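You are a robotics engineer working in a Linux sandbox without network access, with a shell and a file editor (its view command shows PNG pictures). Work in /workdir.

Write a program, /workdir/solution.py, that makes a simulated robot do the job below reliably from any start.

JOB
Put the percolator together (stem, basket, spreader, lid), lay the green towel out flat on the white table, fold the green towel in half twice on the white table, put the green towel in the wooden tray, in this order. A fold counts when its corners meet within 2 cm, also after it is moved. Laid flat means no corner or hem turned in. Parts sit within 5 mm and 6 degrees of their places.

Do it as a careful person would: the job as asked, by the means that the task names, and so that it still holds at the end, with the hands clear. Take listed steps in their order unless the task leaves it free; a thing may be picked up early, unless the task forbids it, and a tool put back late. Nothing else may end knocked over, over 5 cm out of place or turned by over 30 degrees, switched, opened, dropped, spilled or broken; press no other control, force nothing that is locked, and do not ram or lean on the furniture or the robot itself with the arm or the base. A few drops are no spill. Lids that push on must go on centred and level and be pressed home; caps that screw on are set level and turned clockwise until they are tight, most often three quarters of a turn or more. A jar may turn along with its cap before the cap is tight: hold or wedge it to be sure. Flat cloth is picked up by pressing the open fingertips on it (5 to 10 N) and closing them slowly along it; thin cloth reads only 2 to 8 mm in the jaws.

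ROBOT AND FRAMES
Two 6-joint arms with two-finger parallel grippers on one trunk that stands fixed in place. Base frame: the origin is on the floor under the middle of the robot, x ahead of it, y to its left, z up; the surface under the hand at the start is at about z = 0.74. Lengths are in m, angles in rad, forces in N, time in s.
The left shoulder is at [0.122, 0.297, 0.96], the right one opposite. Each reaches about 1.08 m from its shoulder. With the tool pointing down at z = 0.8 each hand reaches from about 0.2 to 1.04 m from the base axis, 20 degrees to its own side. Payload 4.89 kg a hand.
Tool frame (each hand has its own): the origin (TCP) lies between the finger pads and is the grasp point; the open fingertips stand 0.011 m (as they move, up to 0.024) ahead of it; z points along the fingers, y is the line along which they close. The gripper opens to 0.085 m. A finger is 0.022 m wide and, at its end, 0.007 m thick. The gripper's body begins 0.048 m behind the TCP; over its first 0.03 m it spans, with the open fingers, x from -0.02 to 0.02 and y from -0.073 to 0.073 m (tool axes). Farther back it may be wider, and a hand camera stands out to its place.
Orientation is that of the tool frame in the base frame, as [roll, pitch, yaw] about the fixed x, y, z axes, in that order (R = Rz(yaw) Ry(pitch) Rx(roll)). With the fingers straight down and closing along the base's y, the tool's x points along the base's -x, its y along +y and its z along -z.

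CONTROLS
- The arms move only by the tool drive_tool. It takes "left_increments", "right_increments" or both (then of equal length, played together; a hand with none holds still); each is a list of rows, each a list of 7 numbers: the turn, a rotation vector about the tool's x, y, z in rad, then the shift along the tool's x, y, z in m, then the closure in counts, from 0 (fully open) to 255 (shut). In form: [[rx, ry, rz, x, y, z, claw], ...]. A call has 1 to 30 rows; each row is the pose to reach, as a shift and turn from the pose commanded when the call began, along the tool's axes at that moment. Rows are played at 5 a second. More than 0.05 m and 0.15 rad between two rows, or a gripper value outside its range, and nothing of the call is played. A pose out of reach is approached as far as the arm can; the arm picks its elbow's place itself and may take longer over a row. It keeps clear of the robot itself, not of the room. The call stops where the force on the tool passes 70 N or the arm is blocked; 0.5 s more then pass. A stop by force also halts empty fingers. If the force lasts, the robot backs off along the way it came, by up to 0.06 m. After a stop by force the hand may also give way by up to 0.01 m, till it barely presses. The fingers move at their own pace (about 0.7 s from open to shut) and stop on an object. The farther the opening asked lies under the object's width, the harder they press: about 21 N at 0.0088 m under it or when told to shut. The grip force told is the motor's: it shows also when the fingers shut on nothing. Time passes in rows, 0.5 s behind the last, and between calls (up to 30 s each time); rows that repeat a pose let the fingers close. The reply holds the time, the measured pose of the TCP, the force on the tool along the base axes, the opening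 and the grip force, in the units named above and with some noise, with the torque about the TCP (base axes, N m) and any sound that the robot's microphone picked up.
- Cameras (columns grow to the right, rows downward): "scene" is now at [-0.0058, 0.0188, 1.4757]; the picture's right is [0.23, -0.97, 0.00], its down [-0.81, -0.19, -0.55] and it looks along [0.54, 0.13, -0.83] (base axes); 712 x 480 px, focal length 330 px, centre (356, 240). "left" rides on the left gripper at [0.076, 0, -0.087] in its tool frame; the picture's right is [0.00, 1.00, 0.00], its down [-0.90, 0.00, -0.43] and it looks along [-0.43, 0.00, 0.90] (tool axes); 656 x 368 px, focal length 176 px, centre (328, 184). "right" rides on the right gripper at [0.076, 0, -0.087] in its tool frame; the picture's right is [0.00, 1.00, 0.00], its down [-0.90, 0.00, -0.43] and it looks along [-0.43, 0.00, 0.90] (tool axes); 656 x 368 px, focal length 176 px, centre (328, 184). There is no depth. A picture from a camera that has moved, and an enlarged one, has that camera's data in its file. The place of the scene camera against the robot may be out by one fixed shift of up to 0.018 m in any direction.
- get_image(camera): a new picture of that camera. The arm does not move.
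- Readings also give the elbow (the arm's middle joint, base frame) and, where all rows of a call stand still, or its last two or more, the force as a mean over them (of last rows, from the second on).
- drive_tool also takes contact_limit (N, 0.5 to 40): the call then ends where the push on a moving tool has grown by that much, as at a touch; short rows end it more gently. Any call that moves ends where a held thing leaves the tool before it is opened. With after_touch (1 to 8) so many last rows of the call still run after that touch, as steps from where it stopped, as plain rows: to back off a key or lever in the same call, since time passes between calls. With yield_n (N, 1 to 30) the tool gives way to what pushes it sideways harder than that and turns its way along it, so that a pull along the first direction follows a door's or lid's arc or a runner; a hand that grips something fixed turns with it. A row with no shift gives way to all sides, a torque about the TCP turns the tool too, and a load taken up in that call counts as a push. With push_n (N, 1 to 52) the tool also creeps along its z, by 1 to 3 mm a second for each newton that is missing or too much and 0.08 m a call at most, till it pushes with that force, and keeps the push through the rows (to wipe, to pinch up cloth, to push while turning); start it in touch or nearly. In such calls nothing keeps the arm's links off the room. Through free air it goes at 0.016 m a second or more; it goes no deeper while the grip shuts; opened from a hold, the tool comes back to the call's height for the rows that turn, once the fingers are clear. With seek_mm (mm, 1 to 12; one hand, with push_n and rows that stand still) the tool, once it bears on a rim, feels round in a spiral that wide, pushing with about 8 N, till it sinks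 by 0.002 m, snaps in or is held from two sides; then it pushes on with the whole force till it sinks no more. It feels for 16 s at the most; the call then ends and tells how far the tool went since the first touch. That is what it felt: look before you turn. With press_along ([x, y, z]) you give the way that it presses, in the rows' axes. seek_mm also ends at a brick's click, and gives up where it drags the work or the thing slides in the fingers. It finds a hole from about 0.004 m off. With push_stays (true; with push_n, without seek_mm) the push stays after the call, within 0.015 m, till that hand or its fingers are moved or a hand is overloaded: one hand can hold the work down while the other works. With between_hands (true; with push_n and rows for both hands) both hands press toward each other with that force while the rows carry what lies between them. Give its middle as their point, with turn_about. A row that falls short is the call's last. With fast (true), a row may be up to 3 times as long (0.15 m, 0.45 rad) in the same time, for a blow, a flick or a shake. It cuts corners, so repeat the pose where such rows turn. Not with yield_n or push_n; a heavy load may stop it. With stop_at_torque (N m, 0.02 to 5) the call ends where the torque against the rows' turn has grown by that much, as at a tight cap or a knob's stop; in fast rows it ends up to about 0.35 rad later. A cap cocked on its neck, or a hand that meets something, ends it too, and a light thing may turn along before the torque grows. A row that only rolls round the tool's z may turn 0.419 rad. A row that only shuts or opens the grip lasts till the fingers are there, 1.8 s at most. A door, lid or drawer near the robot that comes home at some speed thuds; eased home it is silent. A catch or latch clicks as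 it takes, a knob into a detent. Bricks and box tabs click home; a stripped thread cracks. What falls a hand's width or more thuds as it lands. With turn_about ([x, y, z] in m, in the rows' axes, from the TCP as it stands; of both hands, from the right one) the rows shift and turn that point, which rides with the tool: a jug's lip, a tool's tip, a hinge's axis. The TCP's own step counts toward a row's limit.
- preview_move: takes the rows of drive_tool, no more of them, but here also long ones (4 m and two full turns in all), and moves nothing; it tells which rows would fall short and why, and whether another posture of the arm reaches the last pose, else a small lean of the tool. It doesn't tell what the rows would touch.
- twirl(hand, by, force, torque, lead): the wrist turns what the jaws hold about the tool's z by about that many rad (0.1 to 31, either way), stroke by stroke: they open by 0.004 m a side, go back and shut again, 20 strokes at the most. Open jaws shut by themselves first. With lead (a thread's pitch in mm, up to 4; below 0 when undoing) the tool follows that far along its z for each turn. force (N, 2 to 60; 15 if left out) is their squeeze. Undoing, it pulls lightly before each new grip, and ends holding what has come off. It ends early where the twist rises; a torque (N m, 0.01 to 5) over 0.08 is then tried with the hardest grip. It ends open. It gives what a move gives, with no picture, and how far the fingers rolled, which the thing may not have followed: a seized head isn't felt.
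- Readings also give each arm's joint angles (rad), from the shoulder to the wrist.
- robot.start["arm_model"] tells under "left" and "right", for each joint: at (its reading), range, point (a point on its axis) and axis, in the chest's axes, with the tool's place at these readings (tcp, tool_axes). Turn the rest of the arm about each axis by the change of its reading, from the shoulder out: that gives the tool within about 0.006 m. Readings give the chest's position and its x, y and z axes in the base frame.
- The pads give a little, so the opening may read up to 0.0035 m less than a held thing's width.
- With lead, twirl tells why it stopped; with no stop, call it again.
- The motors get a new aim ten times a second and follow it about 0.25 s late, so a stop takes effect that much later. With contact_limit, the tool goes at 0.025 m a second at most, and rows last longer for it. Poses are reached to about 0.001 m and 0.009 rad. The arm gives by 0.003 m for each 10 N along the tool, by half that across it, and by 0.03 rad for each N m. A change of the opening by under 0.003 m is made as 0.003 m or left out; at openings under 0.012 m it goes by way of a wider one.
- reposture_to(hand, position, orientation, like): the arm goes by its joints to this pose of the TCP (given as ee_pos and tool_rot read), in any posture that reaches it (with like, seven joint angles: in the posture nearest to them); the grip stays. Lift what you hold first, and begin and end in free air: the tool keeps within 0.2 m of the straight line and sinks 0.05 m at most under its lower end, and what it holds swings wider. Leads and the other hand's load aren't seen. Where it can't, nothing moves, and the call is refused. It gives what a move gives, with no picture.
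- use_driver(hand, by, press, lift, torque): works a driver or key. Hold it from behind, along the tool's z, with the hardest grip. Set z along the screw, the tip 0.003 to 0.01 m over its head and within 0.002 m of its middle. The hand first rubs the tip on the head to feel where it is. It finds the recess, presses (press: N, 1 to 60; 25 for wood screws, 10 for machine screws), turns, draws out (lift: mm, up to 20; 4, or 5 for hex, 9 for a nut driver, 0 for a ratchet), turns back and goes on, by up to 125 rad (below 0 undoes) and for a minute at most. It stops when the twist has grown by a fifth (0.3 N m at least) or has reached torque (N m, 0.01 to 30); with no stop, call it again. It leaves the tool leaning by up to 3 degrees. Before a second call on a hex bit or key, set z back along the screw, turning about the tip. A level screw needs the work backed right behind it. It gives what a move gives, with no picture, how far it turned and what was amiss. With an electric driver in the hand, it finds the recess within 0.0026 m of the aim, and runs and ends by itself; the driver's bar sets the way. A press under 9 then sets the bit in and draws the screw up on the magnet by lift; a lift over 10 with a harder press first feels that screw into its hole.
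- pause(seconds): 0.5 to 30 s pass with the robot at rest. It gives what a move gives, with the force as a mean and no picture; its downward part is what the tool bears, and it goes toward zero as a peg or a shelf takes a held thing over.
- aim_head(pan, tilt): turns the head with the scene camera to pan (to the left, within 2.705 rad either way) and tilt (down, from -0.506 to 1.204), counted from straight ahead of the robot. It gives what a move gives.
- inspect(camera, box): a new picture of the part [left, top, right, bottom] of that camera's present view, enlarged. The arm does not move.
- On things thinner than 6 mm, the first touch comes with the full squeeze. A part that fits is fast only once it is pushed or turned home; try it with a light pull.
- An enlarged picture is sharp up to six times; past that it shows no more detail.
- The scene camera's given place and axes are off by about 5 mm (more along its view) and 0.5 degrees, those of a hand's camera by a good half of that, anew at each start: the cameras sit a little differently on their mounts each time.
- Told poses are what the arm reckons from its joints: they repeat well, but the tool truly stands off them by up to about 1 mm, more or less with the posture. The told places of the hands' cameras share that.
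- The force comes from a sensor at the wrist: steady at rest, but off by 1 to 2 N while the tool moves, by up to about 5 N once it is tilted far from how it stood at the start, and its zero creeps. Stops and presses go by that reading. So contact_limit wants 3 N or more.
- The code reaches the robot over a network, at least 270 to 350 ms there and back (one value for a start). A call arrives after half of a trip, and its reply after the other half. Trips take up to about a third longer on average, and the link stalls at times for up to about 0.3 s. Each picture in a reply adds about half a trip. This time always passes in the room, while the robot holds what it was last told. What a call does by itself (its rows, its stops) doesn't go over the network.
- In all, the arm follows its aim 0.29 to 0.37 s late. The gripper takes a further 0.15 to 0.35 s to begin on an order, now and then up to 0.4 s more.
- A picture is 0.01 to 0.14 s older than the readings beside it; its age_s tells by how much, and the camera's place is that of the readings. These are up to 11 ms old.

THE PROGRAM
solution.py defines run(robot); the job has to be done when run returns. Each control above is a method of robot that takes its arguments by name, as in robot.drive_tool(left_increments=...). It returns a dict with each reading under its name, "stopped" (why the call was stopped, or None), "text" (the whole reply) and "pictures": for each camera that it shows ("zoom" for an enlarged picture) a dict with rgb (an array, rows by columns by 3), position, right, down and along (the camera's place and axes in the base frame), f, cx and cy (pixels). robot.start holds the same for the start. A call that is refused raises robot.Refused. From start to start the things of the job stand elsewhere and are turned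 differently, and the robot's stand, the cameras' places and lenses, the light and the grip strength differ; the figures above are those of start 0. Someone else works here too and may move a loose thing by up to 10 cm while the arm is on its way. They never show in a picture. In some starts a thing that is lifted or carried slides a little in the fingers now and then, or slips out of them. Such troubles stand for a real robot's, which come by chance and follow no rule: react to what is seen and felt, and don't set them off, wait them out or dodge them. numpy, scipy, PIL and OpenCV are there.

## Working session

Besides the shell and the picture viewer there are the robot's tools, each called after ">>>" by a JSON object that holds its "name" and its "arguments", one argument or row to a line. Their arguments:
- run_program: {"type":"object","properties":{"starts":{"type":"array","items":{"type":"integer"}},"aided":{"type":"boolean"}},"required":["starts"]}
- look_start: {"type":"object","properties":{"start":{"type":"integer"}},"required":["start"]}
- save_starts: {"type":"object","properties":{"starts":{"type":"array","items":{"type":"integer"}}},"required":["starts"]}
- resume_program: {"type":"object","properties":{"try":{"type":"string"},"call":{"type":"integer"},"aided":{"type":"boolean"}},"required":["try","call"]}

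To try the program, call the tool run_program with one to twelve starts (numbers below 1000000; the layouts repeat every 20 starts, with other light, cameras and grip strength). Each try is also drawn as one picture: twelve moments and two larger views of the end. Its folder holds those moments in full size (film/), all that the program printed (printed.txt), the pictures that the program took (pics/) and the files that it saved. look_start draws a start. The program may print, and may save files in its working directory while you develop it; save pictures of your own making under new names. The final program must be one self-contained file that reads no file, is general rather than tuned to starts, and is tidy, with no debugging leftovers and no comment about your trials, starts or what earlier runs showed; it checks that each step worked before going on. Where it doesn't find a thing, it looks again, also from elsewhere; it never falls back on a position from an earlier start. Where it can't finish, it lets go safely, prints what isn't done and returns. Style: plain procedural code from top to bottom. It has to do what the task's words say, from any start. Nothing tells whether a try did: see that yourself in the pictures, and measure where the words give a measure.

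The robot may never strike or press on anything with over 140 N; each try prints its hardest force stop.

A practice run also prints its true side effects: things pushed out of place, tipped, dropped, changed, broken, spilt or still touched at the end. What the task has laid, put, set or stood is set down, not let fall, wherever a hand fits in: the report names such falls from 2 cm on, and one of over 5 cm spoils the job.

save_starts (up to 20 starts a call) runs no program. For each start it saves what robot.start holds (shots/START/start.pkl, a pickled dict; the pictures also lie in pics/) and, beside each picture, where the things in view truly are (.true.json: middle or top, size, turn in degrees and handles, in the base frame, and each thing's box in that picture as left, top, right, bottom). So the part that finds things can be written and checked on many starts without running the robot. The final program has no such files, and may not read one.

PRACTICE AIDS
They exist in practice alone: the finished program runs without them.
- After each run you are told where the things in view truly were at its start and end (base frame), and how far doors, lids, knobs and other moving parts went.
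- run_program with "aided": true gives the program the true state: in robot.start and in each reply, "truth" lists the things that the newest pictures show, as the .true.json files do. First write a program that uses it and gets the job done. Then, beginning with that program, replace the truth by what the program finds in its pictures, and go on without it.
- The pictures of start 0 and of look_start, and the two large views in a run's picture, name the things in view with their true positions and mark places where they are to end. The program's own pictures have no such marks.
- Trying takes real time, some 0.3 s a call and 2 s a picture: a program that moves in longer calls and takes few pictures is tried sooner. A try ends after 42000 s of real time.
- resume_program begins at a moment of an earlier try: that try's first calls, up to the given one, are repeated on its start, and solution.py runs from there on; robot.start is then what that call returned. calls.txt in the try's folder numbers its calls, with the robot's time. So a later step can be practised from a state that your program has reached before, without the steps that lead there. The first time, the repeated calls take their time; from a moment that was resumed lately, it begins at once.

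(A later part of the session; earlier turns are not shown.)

>>> {"name": "run_program", "arguments": {
  "starts": [140,141,143,145,147,148,149,150,153,154,158,159],
  "aided": true
}}

```text
start 140: the program ran to its end; ended at 1644 s after 675 calls; force stops 0; side effects: green towel is still touched; picture: runs/097_start140/film.png
truly, at the start (base frame, m): pump stem middle [0.611, 0.65, 0.811], turned 152.0 degrees; coffee basket middle [0.445, 0.648, 0.769], turned 88.0 degrees; spreader disc middle [0.333, 0.6, 0.757], turned -102.0 degrees; percolator lid middle [0.339, 0.403, 0.765], turned -118.0 degrees; green towel middle [0.541, 0.255, 0.757], its own corners [[0.518, 0.381, 0.741], [0.453, 0.284, 0.741], [0.621, 0.194, 0.741], [0.587, 0.373, 0.741]], 31% lying open; white table top [0.675, 0.145, 0.74], turned -90.0 degrees; linen tray top [0.554, -0.25, 0.745], turned -73.0 degrees; wooden tray middle [0.554, -0.25, 0.754], turned -73.0 degrees
truly, at the end (base frame, m): pump stem middle [0.534, 0.485, 0.815], turned 171.0 degrees; coffee basket middle [0.534, 0.485, 0.833], turned 89.0 degrees; spreader disc middle [0.534, 0.485, 0.861], turned -96.0 degrees; percolator lid middle [0.535, 0.485, 0.89], turned -121.0 degrees; green towel middle [0.55, 0.295, 1.038], its own corners [[0.466, 0.322, 0.871], [0.544, 0.264, 1.245], [0.46, 0.317, 1.042], [0.623, 0.254, 0.812]], 13% lying open; white table top [0.675, 0.145, 0.74], turned -90.0 degrees; linen tray top [0.554, -0.25, 0.745], turned -73.0 degrees; percolator pot middle [0.546, 0.485, 0.814], turned -90.0 degrees; draining board middle [0.475, 0.545, 0.744], turned -90.0 degrees
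 time.time() - _T0 > LIMIT: raise TimeoutError('real time')
                                  ^^^^^^^^^^^^^^^^^^^^^^^^^^^^^^^
TimeoutError: real time

start 141: the program ran to its end; ended at 880 s after 373 calls; force stops 0; side effects: none; picture: runs/097_start141/film.png
truly, at the start (base frame, m): pump stem middle [0.67, 0.492, 0.808], turned -123.0 degrees; coffee basket middle [0.478, 0.463, 0.769], turned -90.0 degrees; spreader disc middle [0.357, 0.5, 0.757], turned -170.0 degrees; percolator lid middle [0.368, 0.299, 0.767], turned -168.0 degrees; green towel middle [0.541, 0.105, 0.757], its own corners [[0.518, 0.231, 0.741], [0.453, 0.134, 0.741], [0.621, 0.044, 0.741], [0.587, 0.223, 0.741]], 31% lying open; white table top [0.675, -0.005, 0.74], turned -90.0 degrees; linen tray top [0.532, -0.443, 0.745], turned -90.0 degrees; percolator pot middle [0.546, 0.335, 0.814], turned -90.0 degrees; draining board middle [0.475, 0.395, 0.744], turned -90.0 degrees
truly, at the end (base frame, m): pump stem middle [0.536, 0.336, 0.815], turned -125.0 degrees; coffee basket middle [0.536, 0.336, 0.833], turned -91.0 degrees; spreader disc middle [0.535, 0.336, 0.861], turned -171.0 degrees; percolator lid middle [0.536, 0.335, 0.89], turned -169.0 degrees; green towel middle [0.54, -0.441, 0.749], its own corners [[0.432, -0.376, 0.753], [0.432, -0.368, 0.748], [0.435, -0.371, 0.747], [0.432, -0.374, 0.746]], 25% lying open; white table top [0.675, -0.005, 0.74], turned -90.0 degrees; linen tray top [0.532, -0.443, 0.745], turned -90.0 degrees; percolator pot middle [0.547, 0.335, 0.814], turned -91.0 degrees; draining board middle [0.475, 0.395, 0.744], turned -90.0 degrees; wooden tray middle [0.532, -0.443, 0.754], turned -90.0 degrees
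The job is done.

start 143: the program ran to its end; ended at 1530 s after 627 calls; force stops 0; side effects: green towel is still touched; picture: runs/097_start143/film.png
truly, at the start (base frame, m): pump stem middle [0.713, 0.704, 0.811], turned 17.0 degrees; coffee basket middle [0.579, 0.681, 0.769], turned -165.0 degrees; spreader disc middle [0.425, 0.707, 0.757], turned 50.0 degrees; percolator lid middle [0.468, 0.497, 0.767], turned 98.0 degrees; green towel middle [0.641, 0.305, 0.757], its own corners [[0.618, 0.431, 0.741], [0.553, 0.334, 0.741], [0.721, 0.244, 0.741], [0.687, 0.423, 0.741]], 31% lying open; white table top [0.775, 0.195, 0.74], turned -90.0 degrees; linen tray top [0.643, -0.222, 0.745], turned -116.0 degrees; percolator pot middle [0.646, 0.535, 0.814], turned -90.0 degrees; draining board middle [0.575, 0.595, 0.744], turned -90.0 degrees; wooden tray middle [0.643, -0.222, 0.754], turned -116.0 degrees
truly, at the end (base frame, m): pump stem middle [0.631, 0.535, 0.815], turned 16.0 degrees; coffee basket middle [0.631, 0.535, 0.833], turned -167.0 degrees; spreader disc middle [0.631, 0.535, 0.861], turned 44.0 degrees; percolator lid middle [0.634, 0.536, 0.89], turned 98.0 degrees; green towel middle [0.457, 0.173, 0.76], its own corners [[0.591, 0.052, 0.745], [0.425, 0.389, 0.782], [0.587, 0.315, 0.747], [0.428, -0.094, 0.749]], 46% lying open; white table top [0.775, 0.195, 0.74], turned -90.0 degrees; linen tray top [0.643, -0.222, 0.745], turned -116.0 degrees; percolator pot middle [0.644, 0.536, 0.814], turned -90.0 degrees; draining board middle [0.575, 0.595, 0.744], turned -90.0 degrees; wooden tray middle [0.643, -0.222, 0.754], turned -116.0 degrees
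 time.time() - _T0 > LIMIT: raise TimeoutError('real time')
                                  ^^^^^^^^^^^^^^^^^^^^^^^^^^^^^^^
TimeoutError: real time

start 145: the program ran to its end; ended at 983 s after 422 calls; force stops 0; side effects: none; picture: runs/097_start145/film.png
truly, at the start (base frame, m): pump stem middle [0.697, 0.583, 0.811], turned 142.0 degrees; coffee basket middle [0.515, 0.569, 0.769], turned 16.0 degrees; spreader disc middle [0.402, 0.571, 0.757], turned 89.0 degrees; percolator lid middle [0.387, 0.401, 0.767], turned -47.0 degrees; green towel middle [0.591, 0.205, 0.757], its own corners [[0.568, 0.331, 0.741], [0.503, 0.234, 0.741], [0.671, 0.144, 0.741], [0.637, 0.323, 0.741]], 31% lying open; white table top [0.725, 0.095, 0.74], turned -90.0 degrees; linen tray top [0.601, -0.329, 0.745], turned -82.0 degrees; percolator pot middle [0.596, 0.435, 0.814], turned -90.0 degrees; draining board middle [0.525, 0.495, 0.744], turned -90.0 degrees; wooden tray middle [0.601, -0.329, 0.754], turned -82.0 degrees
truly, at the end (base frame, m): pump stem middle [0.584, 0.434, 0.815], turned 139.0 degrees; coffee basket middle [0.584, 0.434, 0.833], turned 15.0 degrees; spreader disc middle [0.584, 0.434, 0.861], turned 89.0 degrees; percolator lid middle [0.585, 0.435, 0.89], turned -47.0 degrees; green towel middle [0.611, -0.331, 0.749], its own corners [[0.493, -0.28, 0.753], [0.493, -0.274, 0.752], [0.496, -0.275, 0.751], [0.499, -0.276, 0.748]], 26% lying open; white table top [0.725, 0.095, 0.74], turned -90.0 degrees; linen tray top [0.601, -0.329, 0.745], turned -82.0 degrees; percolator pot middle [0.596, 0.435, 0.814], turned -90.0 degrees; draining board middle [0.525, 0.495, 0.744], turned -90.0 degrees; wooden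 tray middle [0.601, -0.329, 0.754], turned -82.0 degrees
The job is done.

start 147: the program ran to its end; ended at 1364 s after 557 calls; force stops 0; side effects: green towel is still touched; picture: runs/097_start147/film.png
truly, at the start (base frame, m): pump stem middle [0.618, 0.629, 0.811], turned 64.0 degrees; coffee basket middle [0.478, 0.613, 0.769], turned -90.0 degrees; spreader disc middle [0.349, 0.668, 0.757], turned 135.0 degrees; percolator lid middle [0.344, 0.436, 0.767], turned 95.0 degrees; green towel middle [0.541, 0.255, 0.757], its own corners [[0.518, 0.381, 0.741], [0.453, 0.284, 0.741], [0.621, 0.194, 0.741], [0.587, 0.373, 0.741]], 31% lying open; white table top [0.675, 0.145, 0.74], turned -90.0 degrees; linen tray top [0.503, -0.29, 0.745], turned -83.0 degrees; percolator pot middle [0.546, 0.485, 0.814], turned -90.0 degrees; draining board middle [0.475, 0.545, 0.744], turned -90.0 degrees; wooden tray middle [0.503, -0.29, 0.754], turned -83.0 degrees
truly, at the end (base frame, m): pump stem middle [0.535, 0.483, 0.815], turned 65.0 degrees; coffee basket middle [0.535, 0.483, 0.833], turned -90.0 degrees; spreader disc middle [0.535, 0.483, 0.861], turned 135.0 degrees; percolator lid middle [0.535, 0.485, 0.89], turned 95.0 degrees; green towel middle [0.726, -0.052, 0.748], its own corners [[0.815, -0.285, 0.741], [0.735, 0.094, 0.754], [0.613, 0.132, 0.753], [0.679, -0.105, 0.741]], 40% lying open; white table top [0.675, 0.145, 0.74], turned -90.0 degrees; linen tray top [0.503, -0.29, 0.745], turned -83.0 degrees; wooden tray middle [0.503, -0.29, 0.754], turned -83.0 degrees; percolator pot middle [0.546, 0.485, 0.814], turned -90.0 degrees
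 time.time() - _T0 > LIMIT: raise TimeoutError('real time')
                                  ^^^^^^^^^^^^^^^^^^^^^^^^^^^^^^^
TimeoutError: real time

start 148: the program ran to its end; ended at 1452 s after 559 calls; force stops 0; side effects: linen tray tipped; linen tray on the floor; linen tray was pushed out of place; linen tray is still touched; green towel is still touched; linen tray was dropped, not set down; picture: runs/097_start148/film.png
truly, at the start (base frame, m): pump stem middle [0.787, 0.689, 0.811], turned 74.0 degrees; coffee basket middle [0.643, 0.685, 0.769], turned 94.0 degrees; spreader disc middle [0.496, 0.708, 0.757], turned -25.0 degrees; percolator lid middle [0.466, 0.507, 0.767], turned -52.0 degrees; green towel middle [0.691, 0.305, 0.757], its own corners [[0.668, 0.431, 0.741], [0.603, 0.334, 0.741], [0.771, 0.244, 0.741], [0.737, 0.423, 0.741]], 31% lying open; white table top [0.825, 0.195, 0.74], turned -90.0 degrees; linen tray top [0.609, -0.187, 0.745], turned -79.0 degrees; percolator pot middle [0.696, 0.535, 0.814], turned -90.0 degrees; draining board middle [0.625, 0.595, 0.744], turned -90.0 degrees; wooden tray middle [0.609, -0.187, 0.754], turned -79.0 degrees
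truly, at the end (base frame, m): pump stem middle [0.685, 0.535, 0.815], turned 84.0 degrees; coffee basket middle [0.685, 0.535, 0.833], turned 93.0 degrees; spreader disc middle [0.685, 0.536, 0.861], turned -26.0 degrees; percolator lid middle [0.684, 0.533, 0.89], turned -50.0 degrees; green towel middle [0.675, 0.253, 0.742], its own corners [[0.517, 0.344, 0.744], [0.529, 0.336, 0.757], [0.812, 0.375, 0.745], [0.806, 0.376, 0.741]], 49% lying open; white table top [0.825, 0.195, 0.74], turned -90.0 degrees; linen tray top [0.224, -0.045, 0.092], turned -101.0 degrees; percolator pot middle [0.695, 0.533, 0.814], turned -90.0 degrees
 time.time() - _T0 > LIMIT: raise TimeoutError('real time')
                                  ^^^^^^^^^^^^^^^^^^^^^^^^^^^^^^^
TimeoutError: real time

start 149: the program ran to its end; ended at 1400 s after 567 calls; force stops 0; side effects: none; picture: runs/097_start149/film.png
truly, at the start (base frame, m): pump stem middle [0.684, 0.534, 0.811], turned 102.0 degrees; coffee basket middle [0.578, 0.513, 0.769], turned -90.0 degrees; spreader disc middle [0.442, 0.568, 0.757], turned -47.0 degrees; percolator lid middle [0.447, 0.302, 0.765], turned 103.0 degrees; green towel middle [0.641, 0.155, 0.757], its own corners [[0.618, 0.281, 0.741], [0.553, 0.184, 0.741], [0.721, 0.094, 0.741], [0.687, 0.273, 0.741]], 31% lying open; white table top [0.775, 0.045, 0.74], turned -90.0 degrees; linen tray top [0.638, -0.388, 0.745], turned -91.0 degrees; percolator pot middle [0.646, 0.385, 0.814], turned -90.0 degrees; draining board middle [0.575, 0.445, 0.744], turned -90.0 degrees
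truly, at the end (base frame, m): pump stem middle [0.634, 0.383, 0.815], turned 113.0 degrees; coffee basket middle [0.633, 0.382, 0.833], turned -76.0 degrees; spreader disc middle [0.633, 0.382, 0.861], turned -32.0 degrees; percolator lid middle [0.635, 0.384, 0.89], turned 102.0 degrees; green towel middle [0.64, -0.386, 0.749], its own corners [[0.531, -0.321, 0.746], [0.529, -0.318, 0.748], [0.528, -0.319, 0.749], [0.533, -0.324, 0.751]], 26% lying open; white table top [0.775, 0.045, 0.74], turned -90.0 degrees; linen tray top [0.638, -0.388, 0.745], turned -91.0 degrees; percolator pot middle [0.646, 0.384, 0.814], turned -91.0 degrees; draining board middle [0.575, 0.445, 0.744], turned -90.0 degrees; wooden tray middle [0.638, -0.388, 0.754], turned -91.0 degrees
The job is done.

start 150: the program ran to its end; ended at 827 s after 346 calls; force stops 0; side effects: none; picture: runs/097_start150/film.png
truly, at the start (base frame, m): pump stem middle [0.718, 0.567, 0.811], turned -101.0 degrees; coffee basket middle [0.578, 0.563, 0.769], turned -90.0 degrees; spreader disc middle [0.438, 0.585, 0.757], turned 61.0 degrees; percolator lid middle [0.47, 0.433, 0.767], turned -90.0 degrees; green towel middle [0.641, 0.205, 0.757], its own corners [[0.618, 0.331, 0.741], [0.553, 0.234, 0.741], [0.721, 0.144, 0.741], [0.687, 0.323, 0.741]], 31% lying open; white table top [0.775, 0.095, 0.74], turned -90.0 degrees; linen tray top [0.68, -0.302, 0.745], turned -114.0 degrees; percolator pot middle [0.646, 0.435, 0.814], turned -90.0 degrees; draining board middle [0.575, 0.495, 0.744], turned -90.0 degrees; wooden tray middle [0.68, -0.302, 0.754], turned -114.0 degrees
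truly, at the end (base frame, m): pump stem middle [0.634, 0.434, 0.815], turned -102.0 degrees; coffee basket middle [0.634, 0.435, 0.833], turned -90.0 degrees; spreader disc middle [0.634, 0.434, 0.861], turned 60.0 degrees; percolator lid middle [0.635, 0.435, 0.89], turned -90.0 degrees; green towel middle [0.685, -0.301, 0.749], its own corners [[0.606, -0.206, 0.759], [0.61, -0.194, 0.75], [0.606, -0.198, 0.749], [0.611, -0.198, 0.747]], 26% lying open; white table top [0.775, 0.095, 0.74], turned -90.0 degrees; linen tray top [0.68, -0.302, 0.745], turned -114.0 degrees; percolator pot middle [0.646, 0.435, 0.814], turned -90.0 degrees; draining board middle [0.575, 0.495, 0.744], turned -90.0 degrees; wooden tray middle [0.68, -0.302, 0.754], turned -114.0 degrees
The job is done.

start 153: the program ran to its end; ended at 1456 s after 609 calls; force stops 0; side effects: green towel is still touched; picture: runs/097_start153/film.png
truly, at the start (base frame, m): pump stem middle [0.713, 0.628, 0.81], turned -153.0 degrees; coffee basket middle [0.561, 0.667, 0.769], turned -105.0 degrees; spreader disc middle [0.359, 0.645, 0.757], turned 116.0 degrees; percolator lid middle [0.385, 0.451, 0.767], turned -161.0 degrees; green towel middle [0.591, 0.255, 0.757], its own corners [[0.568, 0.381, 0.741], [0.503, 0.284, 0.741], [0.671, 0.194, 0.741], [0.637, 0.373, 0.741]], 31% lying open; white table top [0.725, 0.145, 0.74], turned -90.0 degrees; linen tray top [0.586, -0.298, 0.745], turned -78.0 degrees; percolator pot middle [0.596, 0.485, 0.814], turned -90.0 degrees; draining board middle [0.525, 0.545, 0.744], turned -90.0 degrees
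truly, at the end (base frame, m): pump stem middle [0.585, 0.485, 0.815], turned -154.0 degrees; coffee basket middle [0.585, 0.485, 0.833], turned -105.0 degrees; spreader disc middle [0.585, 0.485, 0.861], turned 116.0 degrees; percolator lid middle [0.586, 0.485, 0.89], turned -161.0 degrees; green towel middle [0.587, -0.292, 0.755], its own corners [[0.466, -0.248, 0.748], [0.469, -0.249, 0.746], [0.468, -0.256, 0.768], [0.482, -0.252, 0.75]], 24% lying open; white table top [0.725, 0.145, 0.74], turned -90.0 degrees; linen tray top [0.586, -0.298, 0.745], turned -78.0 degrees; wooden tray middle [0.586, -0.298, 0.754], turned -78.0 degrees; percolator pot middle [0.596, 0.485, 0.814], turned -90.0 degrees
 time.time() - _T0 > LIMIT: raise TimeoutError('real time')
                                  ^^^^^^^^^^^^^^^^^^^^^^^^^^^^^^^
TimeoutError: real time

start 154: the program ran to its end; ended at 1115 s after 467 calls; force stops 0; side effects: none; picture: runs/097_start154/film.png
truly, at the start (base frame, m): pump stem middle [0.691, 0.512, 0.811], turned 75.0 degrees; coffee basket middle [0.517, 0.494, 0.769], turned 77.0 degrees; spreader disc middle [0.401, 0.433, 0.757], turned -105.0 degrees; percolator lid middle [0.39, 0.297, 0.767], turned -80.0 degrees; green towel middle [0.591, 0.105, 0.757], its own corners [[0.568, 0.231, 0.741], [0.503, 0.134, 0.741], [0.671, 0.044, 0.741], [0.637, 0.223, 0.741]], 31% lying open; white table top [0.725, -0.005, 0.74], turned -90.0 degrees; linen tray top [0.588, -0.411, 0.745], turned -77.0 degrees; percolator pot middle [0.596, 0.335, 0.814], turned -90.0 degrees; draining board middle [0.525, 0.395, 0.744], turned -90.0 degrees; wooden tray middle [0.588, -0.411, 0.754], turned -77.0 degrees
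truly, at the end (base frame, m): pump stem middle [0.582, 0.34, 0.815], turned 74.0 degrees; coffee basket middle [0.582, 0.34, 0.833], turned 76.0 degrees; spreader disc middle [0.582, 0.339, 0.861], turned -100.0 degrees; percolator lid middle [0.584, 0.339, 0.89], turned -79.0 degrees; green towel middle [0.596, -0.41, 0.749], its own corners [[0.475, -0.375, 0.746], [0.47, -0.375, 0.747], [0.468, -0.376, 0.75], [0.476, -0.384, 0.76]], 26% lying open; white table top [0.725, -0.005, 0.74], turned -90.0 degrees; linen tray top [0.588, -0.411, 0.745], turned -77.0 degrees; percolator pot middle [0.594, 0.339, 0.814], turned -91.0 degrees; draining board middle [0.525, 0.395, 0.744], turned -90.0 degrees; wooden tray middle [0.588, -0.411, 0.754], turned -77.0 degrees
The job is done.

start 158: the program ran to its end; ended at 873 s after 400 calls; force stops 0; side effects: none; picture: runs/097_start158/film.png
truly, at the start (base frame, m): pump stem middle [0.687, 0.534, 0.809], turned 48.0 degrees; coffee basket middle [0.543, 0.45, 0.769], turned 179.0 degrees; spreader disc middle [0.424, 0.511, 0.757], turned -7.0 degrees; percolator lid middle [0.395, 0.353, 0.767], turned 2.0 degrees; green towel middle [0.591, 0.105, 0.757], its own corners [[0.568, 0.231, 0.741], [0.503, 0.134, 0.741], [0.671, 0.044, 0.741], [0.637, 0.223, 0.741]], 31% lying open; white table top [0.725, -0.005, 0.74], turned -90.0 degrees; linen tray top [0.627, -0.396, 0.745], turned -75.0 degrees; percolator pot middle [0.596, 0.335, 0.814], turned -90.0 degrees; draining board middle [0.525, 0.395, 0.744], turned -90.0 degrees; wooden tray middle [0.627, -0.396, 0.754], turned -75.0 degrees
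truly, at the end (base frame, m): pump stem middle [0.585, 0.334, 0.815], turned 47.0 degrees; coffee basket middle [0.585, 0.334, 0.833], turned -180.0 degrees; spreader disc middle [0.585, 0.335, 0.861], turned 0.0 degrees; percolator lid middle [0.585, 0.335, 0.89], turned 2.0 degrees; green towel middle [0.632, -0.391, 0.749], its own corners [[0.51, -0.355, 0.76], [0.506, -0.352, 0.751], [0.508, -0.353, 0.749], [0.508, -0.357, 0.746]], 26% lying open; white table top [0.725, -0.005, 0.74], turned -90.0 degrees; linen tray top [0.627, -0.396, 0.745], turned -75.0 degrees; percolator pot middle [0.596, 0.335, 0.814], turned -90.0 degrees; draining board middle [0.525, 0.395, 0.744], turned -90.0 degrees; wooden tray middle [0.627, -0.396, 0.754], turned -75.0 degrees
The job is done.

start 159: the program ran to its end; ended at 792 s after 346 calls; force stops 0; side effects: none; picture: runs/097_start159/film.png
truly, at the start (base frame, m): pump stem middle [0.665, 0.479, 0.811], turned -14.0 degrees; coffee basket middle [0.476, 0.462, 0.769], turned 1.0 degrees; spreader disc middle [0.365, 0.465, 0.757], turned 89.0 degrees; percolator lid middle [0.369, 0.301, 0.766], turned -88.0 degrees; green towel middle [0.591, 0.105, 0.757], its own corners [[0.568, 0.231, 0.741], [0.503, 0.134, 0.741], [0.671, 0.044, 0.741], [0.637, 0.223, 0.741]], 31% lying open; white table top [0.725, -0.005, 0.74], turned -90.0 degrees; linen tray top [0.577, -0.395, 0.745], turned -102.0 degrees; percolator pot middle [0.596, 0.335, 0.814], turned -90.0 degrees; wooden tray middle [0.577, -0.395, 0.754], turned -102.0 degrees; draining board middle [0.525, 0.395, 0.744], turned -90.0 degrees
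truly, at the end (base frame, m): pump stem middle [0.584, 0.334, 0.815], turned -14.0 degrees; coffee basket middle [0.584, 0.334, 0.833], turned 1.0 degrees; spreader disc middle [0.584, 0.334, 0.861], turned 89.0 degrees; percolator lid middle [0.585, 0.336, 0.89], turned -88.0 degrees; green towel middle [0.585, -0.394, 0.749], its own corners [[0.493, -0.312, 0.764], [0.496, -0.311, 0.749], [0.491, -0.302, 0.747], [0.493, -0.305, 0.746]], 26% lying open; white table top [0.725, -0.005, 0.74], turned -90.0 degrees; linen tray top [0.577, -0.395, 0.745], turned -102.0 degrees; percolator pot middle [0.596, 0.335, 0.814], turned -90.0 degrees; draining board middle [0.525, 0.395, 0.744], turned -90.0 degrees; wooden tray middle [0.577, -0.395, 0.754], turned -102.0 degrees
The job is done.
```

```bash
cd /workdir; cat dev/brief.py | head -40; python3 dev/brief.py 097 | cut -c1-230
```

```text
import sys,glob,re
for d in sorted(glob.glob('/workdir/runs/%s_*'%sys.argv[1])):
    if sys.argv[2:] and d.split('start')[1] not in sys.argv[2:]: continue
    o=[]; on=False
    for l in open(d+'/log.txt'):
        if not re.match(r' *\d+ +[\d/]+ +\S',l): continue
        c,t,l=l.split(None,2); l=l.strip(); w=l.split()
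        if l.startswith('DONE lid'): on=True; o.append('lid@'+c)
        if not on: continue
        if w[0]=='LOOK': o.append('| %s@%s %s'%(w[2],c,w[-1][1:4]))
        elif l.startswith('near hem'): o.append('nh'+w[2][1:4])
        elif w[0]=='taut': o.append('T'+w[1][2:4])
        elif w[0]=='next' and w[1] in('None','False'): o.append('next'+w[1])
        elif l.startswith('lay again'): o.append('AGAIN'+w[2])
        elif w[0]=='slide': o.append('slide')
        elif w[0]=='sheet': o.append('{'+','.join('%d/c%s:%s z%s b%s h%s s%s'%(i,*m) for i,m in enumerate(re.findall(r'c(\d): *(\d+) z *(-?\d+) b0?([\d.]+) h0?([\d.]+) s *(-?\d+)',l)) if int(m[1])>6 and int(m[1])<200 or int(m[2])>7 or float(m[3])>.42 or float(m[4])>.55 or int(m[5])>25)+'}')
        elif 'smoothed' in l and o[-1]!='smooth': o.append('smooth')
        elif l.startswith('still there') and float(w[2])<.75: o.append('MOVED')
        elif w[0]=='stopped:' and 'as much' not in l: o.append('STOP@%s(%s)'%(c,'lost' if 'left the tool' in l else 'arm' if 'other arm' in l else 'FORCE' if 'limit' in l else l[9:70]))
        elif w[0]=='pinched' and ' 0.0000 ' in l: o.append('empty@'+c)
        elif w[0] in('FLAT','FOLDED','AWAY'): o.append(w[0]+'@'+c+(l[l.rindex('('):] if w[0]!='FLAT' and '(' in l else ''))
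        elif w[0]=='pack': o.append('P'+w[1]+re.search(r'\[.*\]',l)[0].replace('.',''))
        elif w[0]=='real': o.append(w[-1]+'s')
        elif 'Error' in l: o.append(l[-25:] if 'Timeout' in l else l[-90:])
    print(d.split('start')[1],' '.join(o))
140 lid@150 | #52@153 .28 T43 T23 | #56@207 .89 nh.95 {0/c2:4 z10 b.00 h.05 s12,1/c3:1 z3 b.02 h.12 s34,2/c0:8 z1 b.33 h.45 s12,3/c1:3 z10 b.00 h.03 s9} AGAIN-1 slide | #61@246 .93 nh.95 {} smooth | #67@266 .93 nh.95 {} FLAT@266 P
141 lid@136 | #49@139 .28 T43 T24 STOP@185(short  0.001 0.002) nextFalse | #53@191 .91 nh.95 {} AGAIN-1 slide | #58@230 .94 nh.95 {} smooth | #64@250 .94 nh.95 {} FLAT@250 P#72[296 293 224 224] slide P#74[297 296 224 227] P#79[224
143 lid@116 | #39@119 .28 T42 T23 | #43@173 .92 nh.94 {3/c1:20 z21 b.72 h.32 s13} slide | #45@184 .92 nh.93 {3/c1:19 z21 b.72 h.31 s17} AGAIN-1 slide | #50@223 .94 nh.95 {3/c1:13 z17 b.61 h.25 s8} smooth | #56@243 .94 nh.95 {3/c1:
145 lid@137 | #48@140 .28 T44 T24 | #52@194 .78 nh.83 T50 T27 | #56@249 .86 nh.92 AGAIN-1 slide | #61@288 .94 nh.94 {1/c3:4 z8 b.05 h.05 s9,2/c0:2 z10 b.03 h.05 s6,3/c1:6 z22 b.02 h.04 s11} smooth | #67@308 .95 nh.94 {1/c3:4 z8 b.
147 lid@116 | #39@119 .28 T42 T19 nextFalse | #45@171 .32 T37 T41 T23 | #50@245 .78 nh.84 T47 T38 T23 | #55@320 .62 nh.64 T48 T20 | #59@376 .55 nh.52 T51 T24 | #63@431 .75 nh.87 T52 T18 nextFalse | #69@484 .31 T50 T18 nextFalse | 
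148 lid@117 | #39@120 .28 T44 T39 nextNone | #46@182 .75 nh.67 T47 T22 | #50@237 .70 nh.76 T50 T42 STOP@293(short  0.015 0.030) STOP@294(short  0.011 0.020) STOP@304(arm) | #57@311 .73 nh.79 nextFalse | #61@332 .68 nh.79 STOP@349(
149 lid@117 | #39@120 .28 T44 T20 | #43@174 .57 nh.49 T52 T23 | #47@229 .68 nh.69 T50 T25 | #51@285 .51 T48 T23 | #55@340 .66 nh.63 T51 T26 | #59@395 .86 nh.95 AGAIN-1 slide | #64@434 .93 nh.95 {} smooth | #70@454 .93 nh.95 {2/c3:
150 lid@116 | #39@119 .27 T42 T26 | #43@173 .85 nh.95 AGAIN-1 slide | #48@212 .94 nh.95 {} smooth | #54@232 .94 nh.95 {} FLAT@232 P#62[296 292 226 224] slide P#64[300 295 222 227] P#69[230 295 230 165] P#75[229 231 148 144] FOLDED
153 lid@116 | #39@119 .28 T43 T19 nextFalse | #45@171 .27 T35 T43 nextNone | #52@234 .31 T50 T39 T47 T48 | #60@332 .36 T50 T26 | #64@387 .60 nh.45 T50 T27 | #68@442 .83 nh.92 AGAIN-1 slide | #73@481 .94 nh.95 {1/c1:6 z1 b.67 h.29 
154 lid@126 | #44@129 .28 T44 T20 | #48@184 .70 nh.78 T51 T23 | #52@239 .67 nh.77 T50 T26 | #56@294 .86 nh.94 AGAIN-1 slide | #61@333 .94 nh.94 {0/c1:3 z9 b.07 h.08 s9,2/c3:5 z1 b.56 h.27 s6} smooth | #67@353 .94 nh.94 {0/c1:3 z9 
158 lid@171 | #61@174 .28 T42 T27 | #65@228 .87 nh.95 AGAIN-1 slide | #70@267 .94 nh.95 {} smooth | #76@287 .94 nh.95 {} FLAT@287 P#84[295 300 224 224] slide P#86[296 300 225 226] P#91[230 300 225 162] P#97[229 227 146 149] FOLDED
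159 lid@116 | #39@119 .27 T43 T27 | #43@174 .86 nh.96 AGAIN-1 slide | #48@213 .94 nh.96 {0/c2:0 z8 b.01 h.04 s4} smooth | #54@233 .94 nh.96 {0/c2:0 z8 b.00 h.04 s4} FLAT@233 P#62[296 294 225 224] slide P#64[297 294 224 227] P#69[2
```

```bash
cd /workdir; python3 dev/brief.py 097 140 143 147 148 149 153 154 145
```

```text
140 lid@150 | #52@153 .28 T43 T23 | #56@207 .89 nh.95 {0/c2:4 z10 b.00 h.05 s12,1/c3:1 z3 b.02 h.12 s34,2/c0:8 z1 b.33 h.45 s12,3/c1:3 z10 b.00 h.03 s9} AGAIN-1 slide | #61@246 .93 nh.95 {} smooth | #67@266 .93 nh.95 {} FLAT@266 P#75[296 292 228 222] slide P#77[302 293 221 225] P#82[229 294 228 165] P#88[227 227 148 148] FOLDED@345(6 3 4 6 6 2) P#93[227 227 147 147] P#97[227 227 147 146] P#101[227 228 148 146] P#105[227 227 147 147] P#109[227 227 147 147] | #114@392 .23 nextNone | #117@413 .20 T32 T18 nextFalse | #123@465 .22 nextNone | #126@485 .23 T48 nextFalse STOP@528(arm) STOP@529(arm) STOP@530(arm) STOP@533(arm) | #132@535 .42 STOP@536(arm) STOP@537(arm) nextFalse | #136@543 .53 T51 STOP@578(arm) STOP@581(arm) STOP@582(arm) STOP@583(arm) STOP@586(arm) | #144@593 .45 T50 T40 T21 | #149@667 .69 nh.62 | TimeoutError: real time 7038s
143 lid@116 | #39@119 .28 T42 T23 | #43@173 .92 nh.94 {3/c1:20 z21 b.72 h.32 s13} slide | #45@184 .92 nh.93 {3/c1:19 z21 b.72 h.31 s17} AGAIN-1 slide | #50@223 .94 nh.95 {3/c1:13 z17 b.61 h.25 s8} smooth | #56@243 .94 nh.95 {3/c1:6 z17 b.18 h.07 s5} FLAT@243 P#64[295 293 225 224] slide P#66[298 295 223 225] P#71[229 296 225 158] P#77[227 227 147 149] FOLDED@319(2 10 12 8 11 5) P#80[228 228 147 149] P#82[228 228 148 150] P#84[228 227 147 150] P#86[228 228 148 150] P#88[228 228 148 150] | #93@351 .23 nextNone | #98@375 .22 nextNone | #103@399 .22 nextNone | #108@422 .17 T31 T39 T22 | #113@497 .72 nh.78 T51 T39 nextNone |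 #120@559 .72 nh.80 T49 T39 T49 | TimeoutError: real time 7005s
145 lid@137 | #48@140 .28 T44 T24 | #52@194 .78 nh.83 T50 T27 | #56@249 .86 nh.92 AGAIN-1 slide | #61@288 .94 nh.94 {1/c3:4 z8 b.05 h.05 s9,2/c0:2 z10 b.03 h.05 s6,3/c1:6 z22 b.02 h.04 s11} smooth | #67@308 .95 nh.94 {1/c3:4 z8 b.10 h.04 s8,3/c1:10 z23 b.05 h.03 s10} FLAT@308 P#75[296 297 227 223] slide P#77[298 296 225 224] P#82[226 297 228 163] P#88[232 236 149 148] FOLDED@386(5 7 11 4 9 4) P#91[229 233 151 149] P#97[221 226 146 148] AWAY@421(6 6 8 3 7 4) 4433s
147 lid@116 | #39@119 .28 T42 T19 nextFalse | #45@171 .32 T37 T41 T23 | #50@245 .78 nh.84 T47 T38 T23 | #55@320 .62 nh.64 T48 T20 | #59@376 .55 nh.52 T51 T24 | #63@431 .75 nh.87 T52 T18 nextFalse | #69@484 .31 T50 T18 nextFalse | #75@537 .21 empty@557 | TimeoutError: real time 7005s
148 lid@117 | #39@120 .28 T44 T39 nextNone | #46@182 .75 nh.67 T47 T22 | #50@237 .70 nh.76 T50 T42 STOP@293(short  0.015 0.030) STOP@294(short  0.011 0.020) STOP@304(arm) | #57@311 .73 nh.79 nextFalse | #61@332 .68 nh.79 STOP@349(short  0.012 0.005) STOP@350(lost) T55 T55 nextNone | #68@397 .17 T40 T23 | #72@453 .84 nh.93 AGAIN-1 slide | #77@491 .94 nh.95 {} smooth | #83@511 .94 nh.95 {} FLAT@511 P#91[297 297 227 224] slide P#93[298 296 228 226] | TimeoutError: real time 7007s
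149 lid@117 | #39@120 .28 T44 T20 | #43@174 .57 nh.49 T52 T23 | #47@229 .68 nh.69 T50 T25 | #51@285 .51 T48 T23 | #55@340 .66 nh.63 T51 T26 | #59@395 .86 nh.95 AGAIN-1 slide | #64@434 .93 nh.95 {} smooth | #70@454 .93 nh.95 {2/c3:1 z8 b.02 h.02 s7} FLAT@454 P#78[297 294 225 224] slide P#80[296 295 223 226] P#85[225 296 225 164] P#91[232 231 148 146] FOLDED@531(4 6 6 1 3 3) P#94[231 228 146 146] P#100[220 222 142 147] AWAY@566(4 4 6 1 7 7) 6579s
153 lid@116 | #39@119 .28 T43 T19 nextFalse | #45@171 .27 T35 T43 nextNone | #52@234 .31 T50 T39 T47 T48 | #60@332 .36 T50 T26 | #64@387 .60 nh.45 T50 T27 | #68@442 .83 nh.92 AGAIN-1 slide | #73@481 .94 nh.95 {1/c1:6 z1 b.67 h.29 s10} smooth | #79@501 .94 nh.94 {1/c1:5 z1 b.68 h.30 s8} FLAT@501 P#87[296 295 225 220] slide P#89[298 295 226 220] P#94[222 296 228 162] P#100[226 226 149 147] FOLDED@580(3 21 18 23 15 26) P#103[228 227 148 148] | TimeoutError: real time 7004s
154 lid@126 | #44@129 .28 T44 T20 | #48@184 .70 nh.78 T51 T23 | #52@239 .67 nh.77 T50 T26 | #56@294 .86 nh.94 AGAIN-1 slide | #61@333 .94 nh.94 {0/c1:3 z9 b.07 h.08 s9,2/c3:5 z1 b.56 h.27 s6} smooth | #67@353 .94 nh.94 {0/c1:3 z9 b.11 h.08 s8} FLAT@353 P#75[294 294 226 224] slide P#77[297 296 225 226] P#82[226 297 229 168] P#88[231 234 148 142] FOLDED@431(6 9 18 5 17 13) P#91[230 233 145 150] P#97[223 226 144 147] AWAY@466(5 8 16 3 16 15) 5340s
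```

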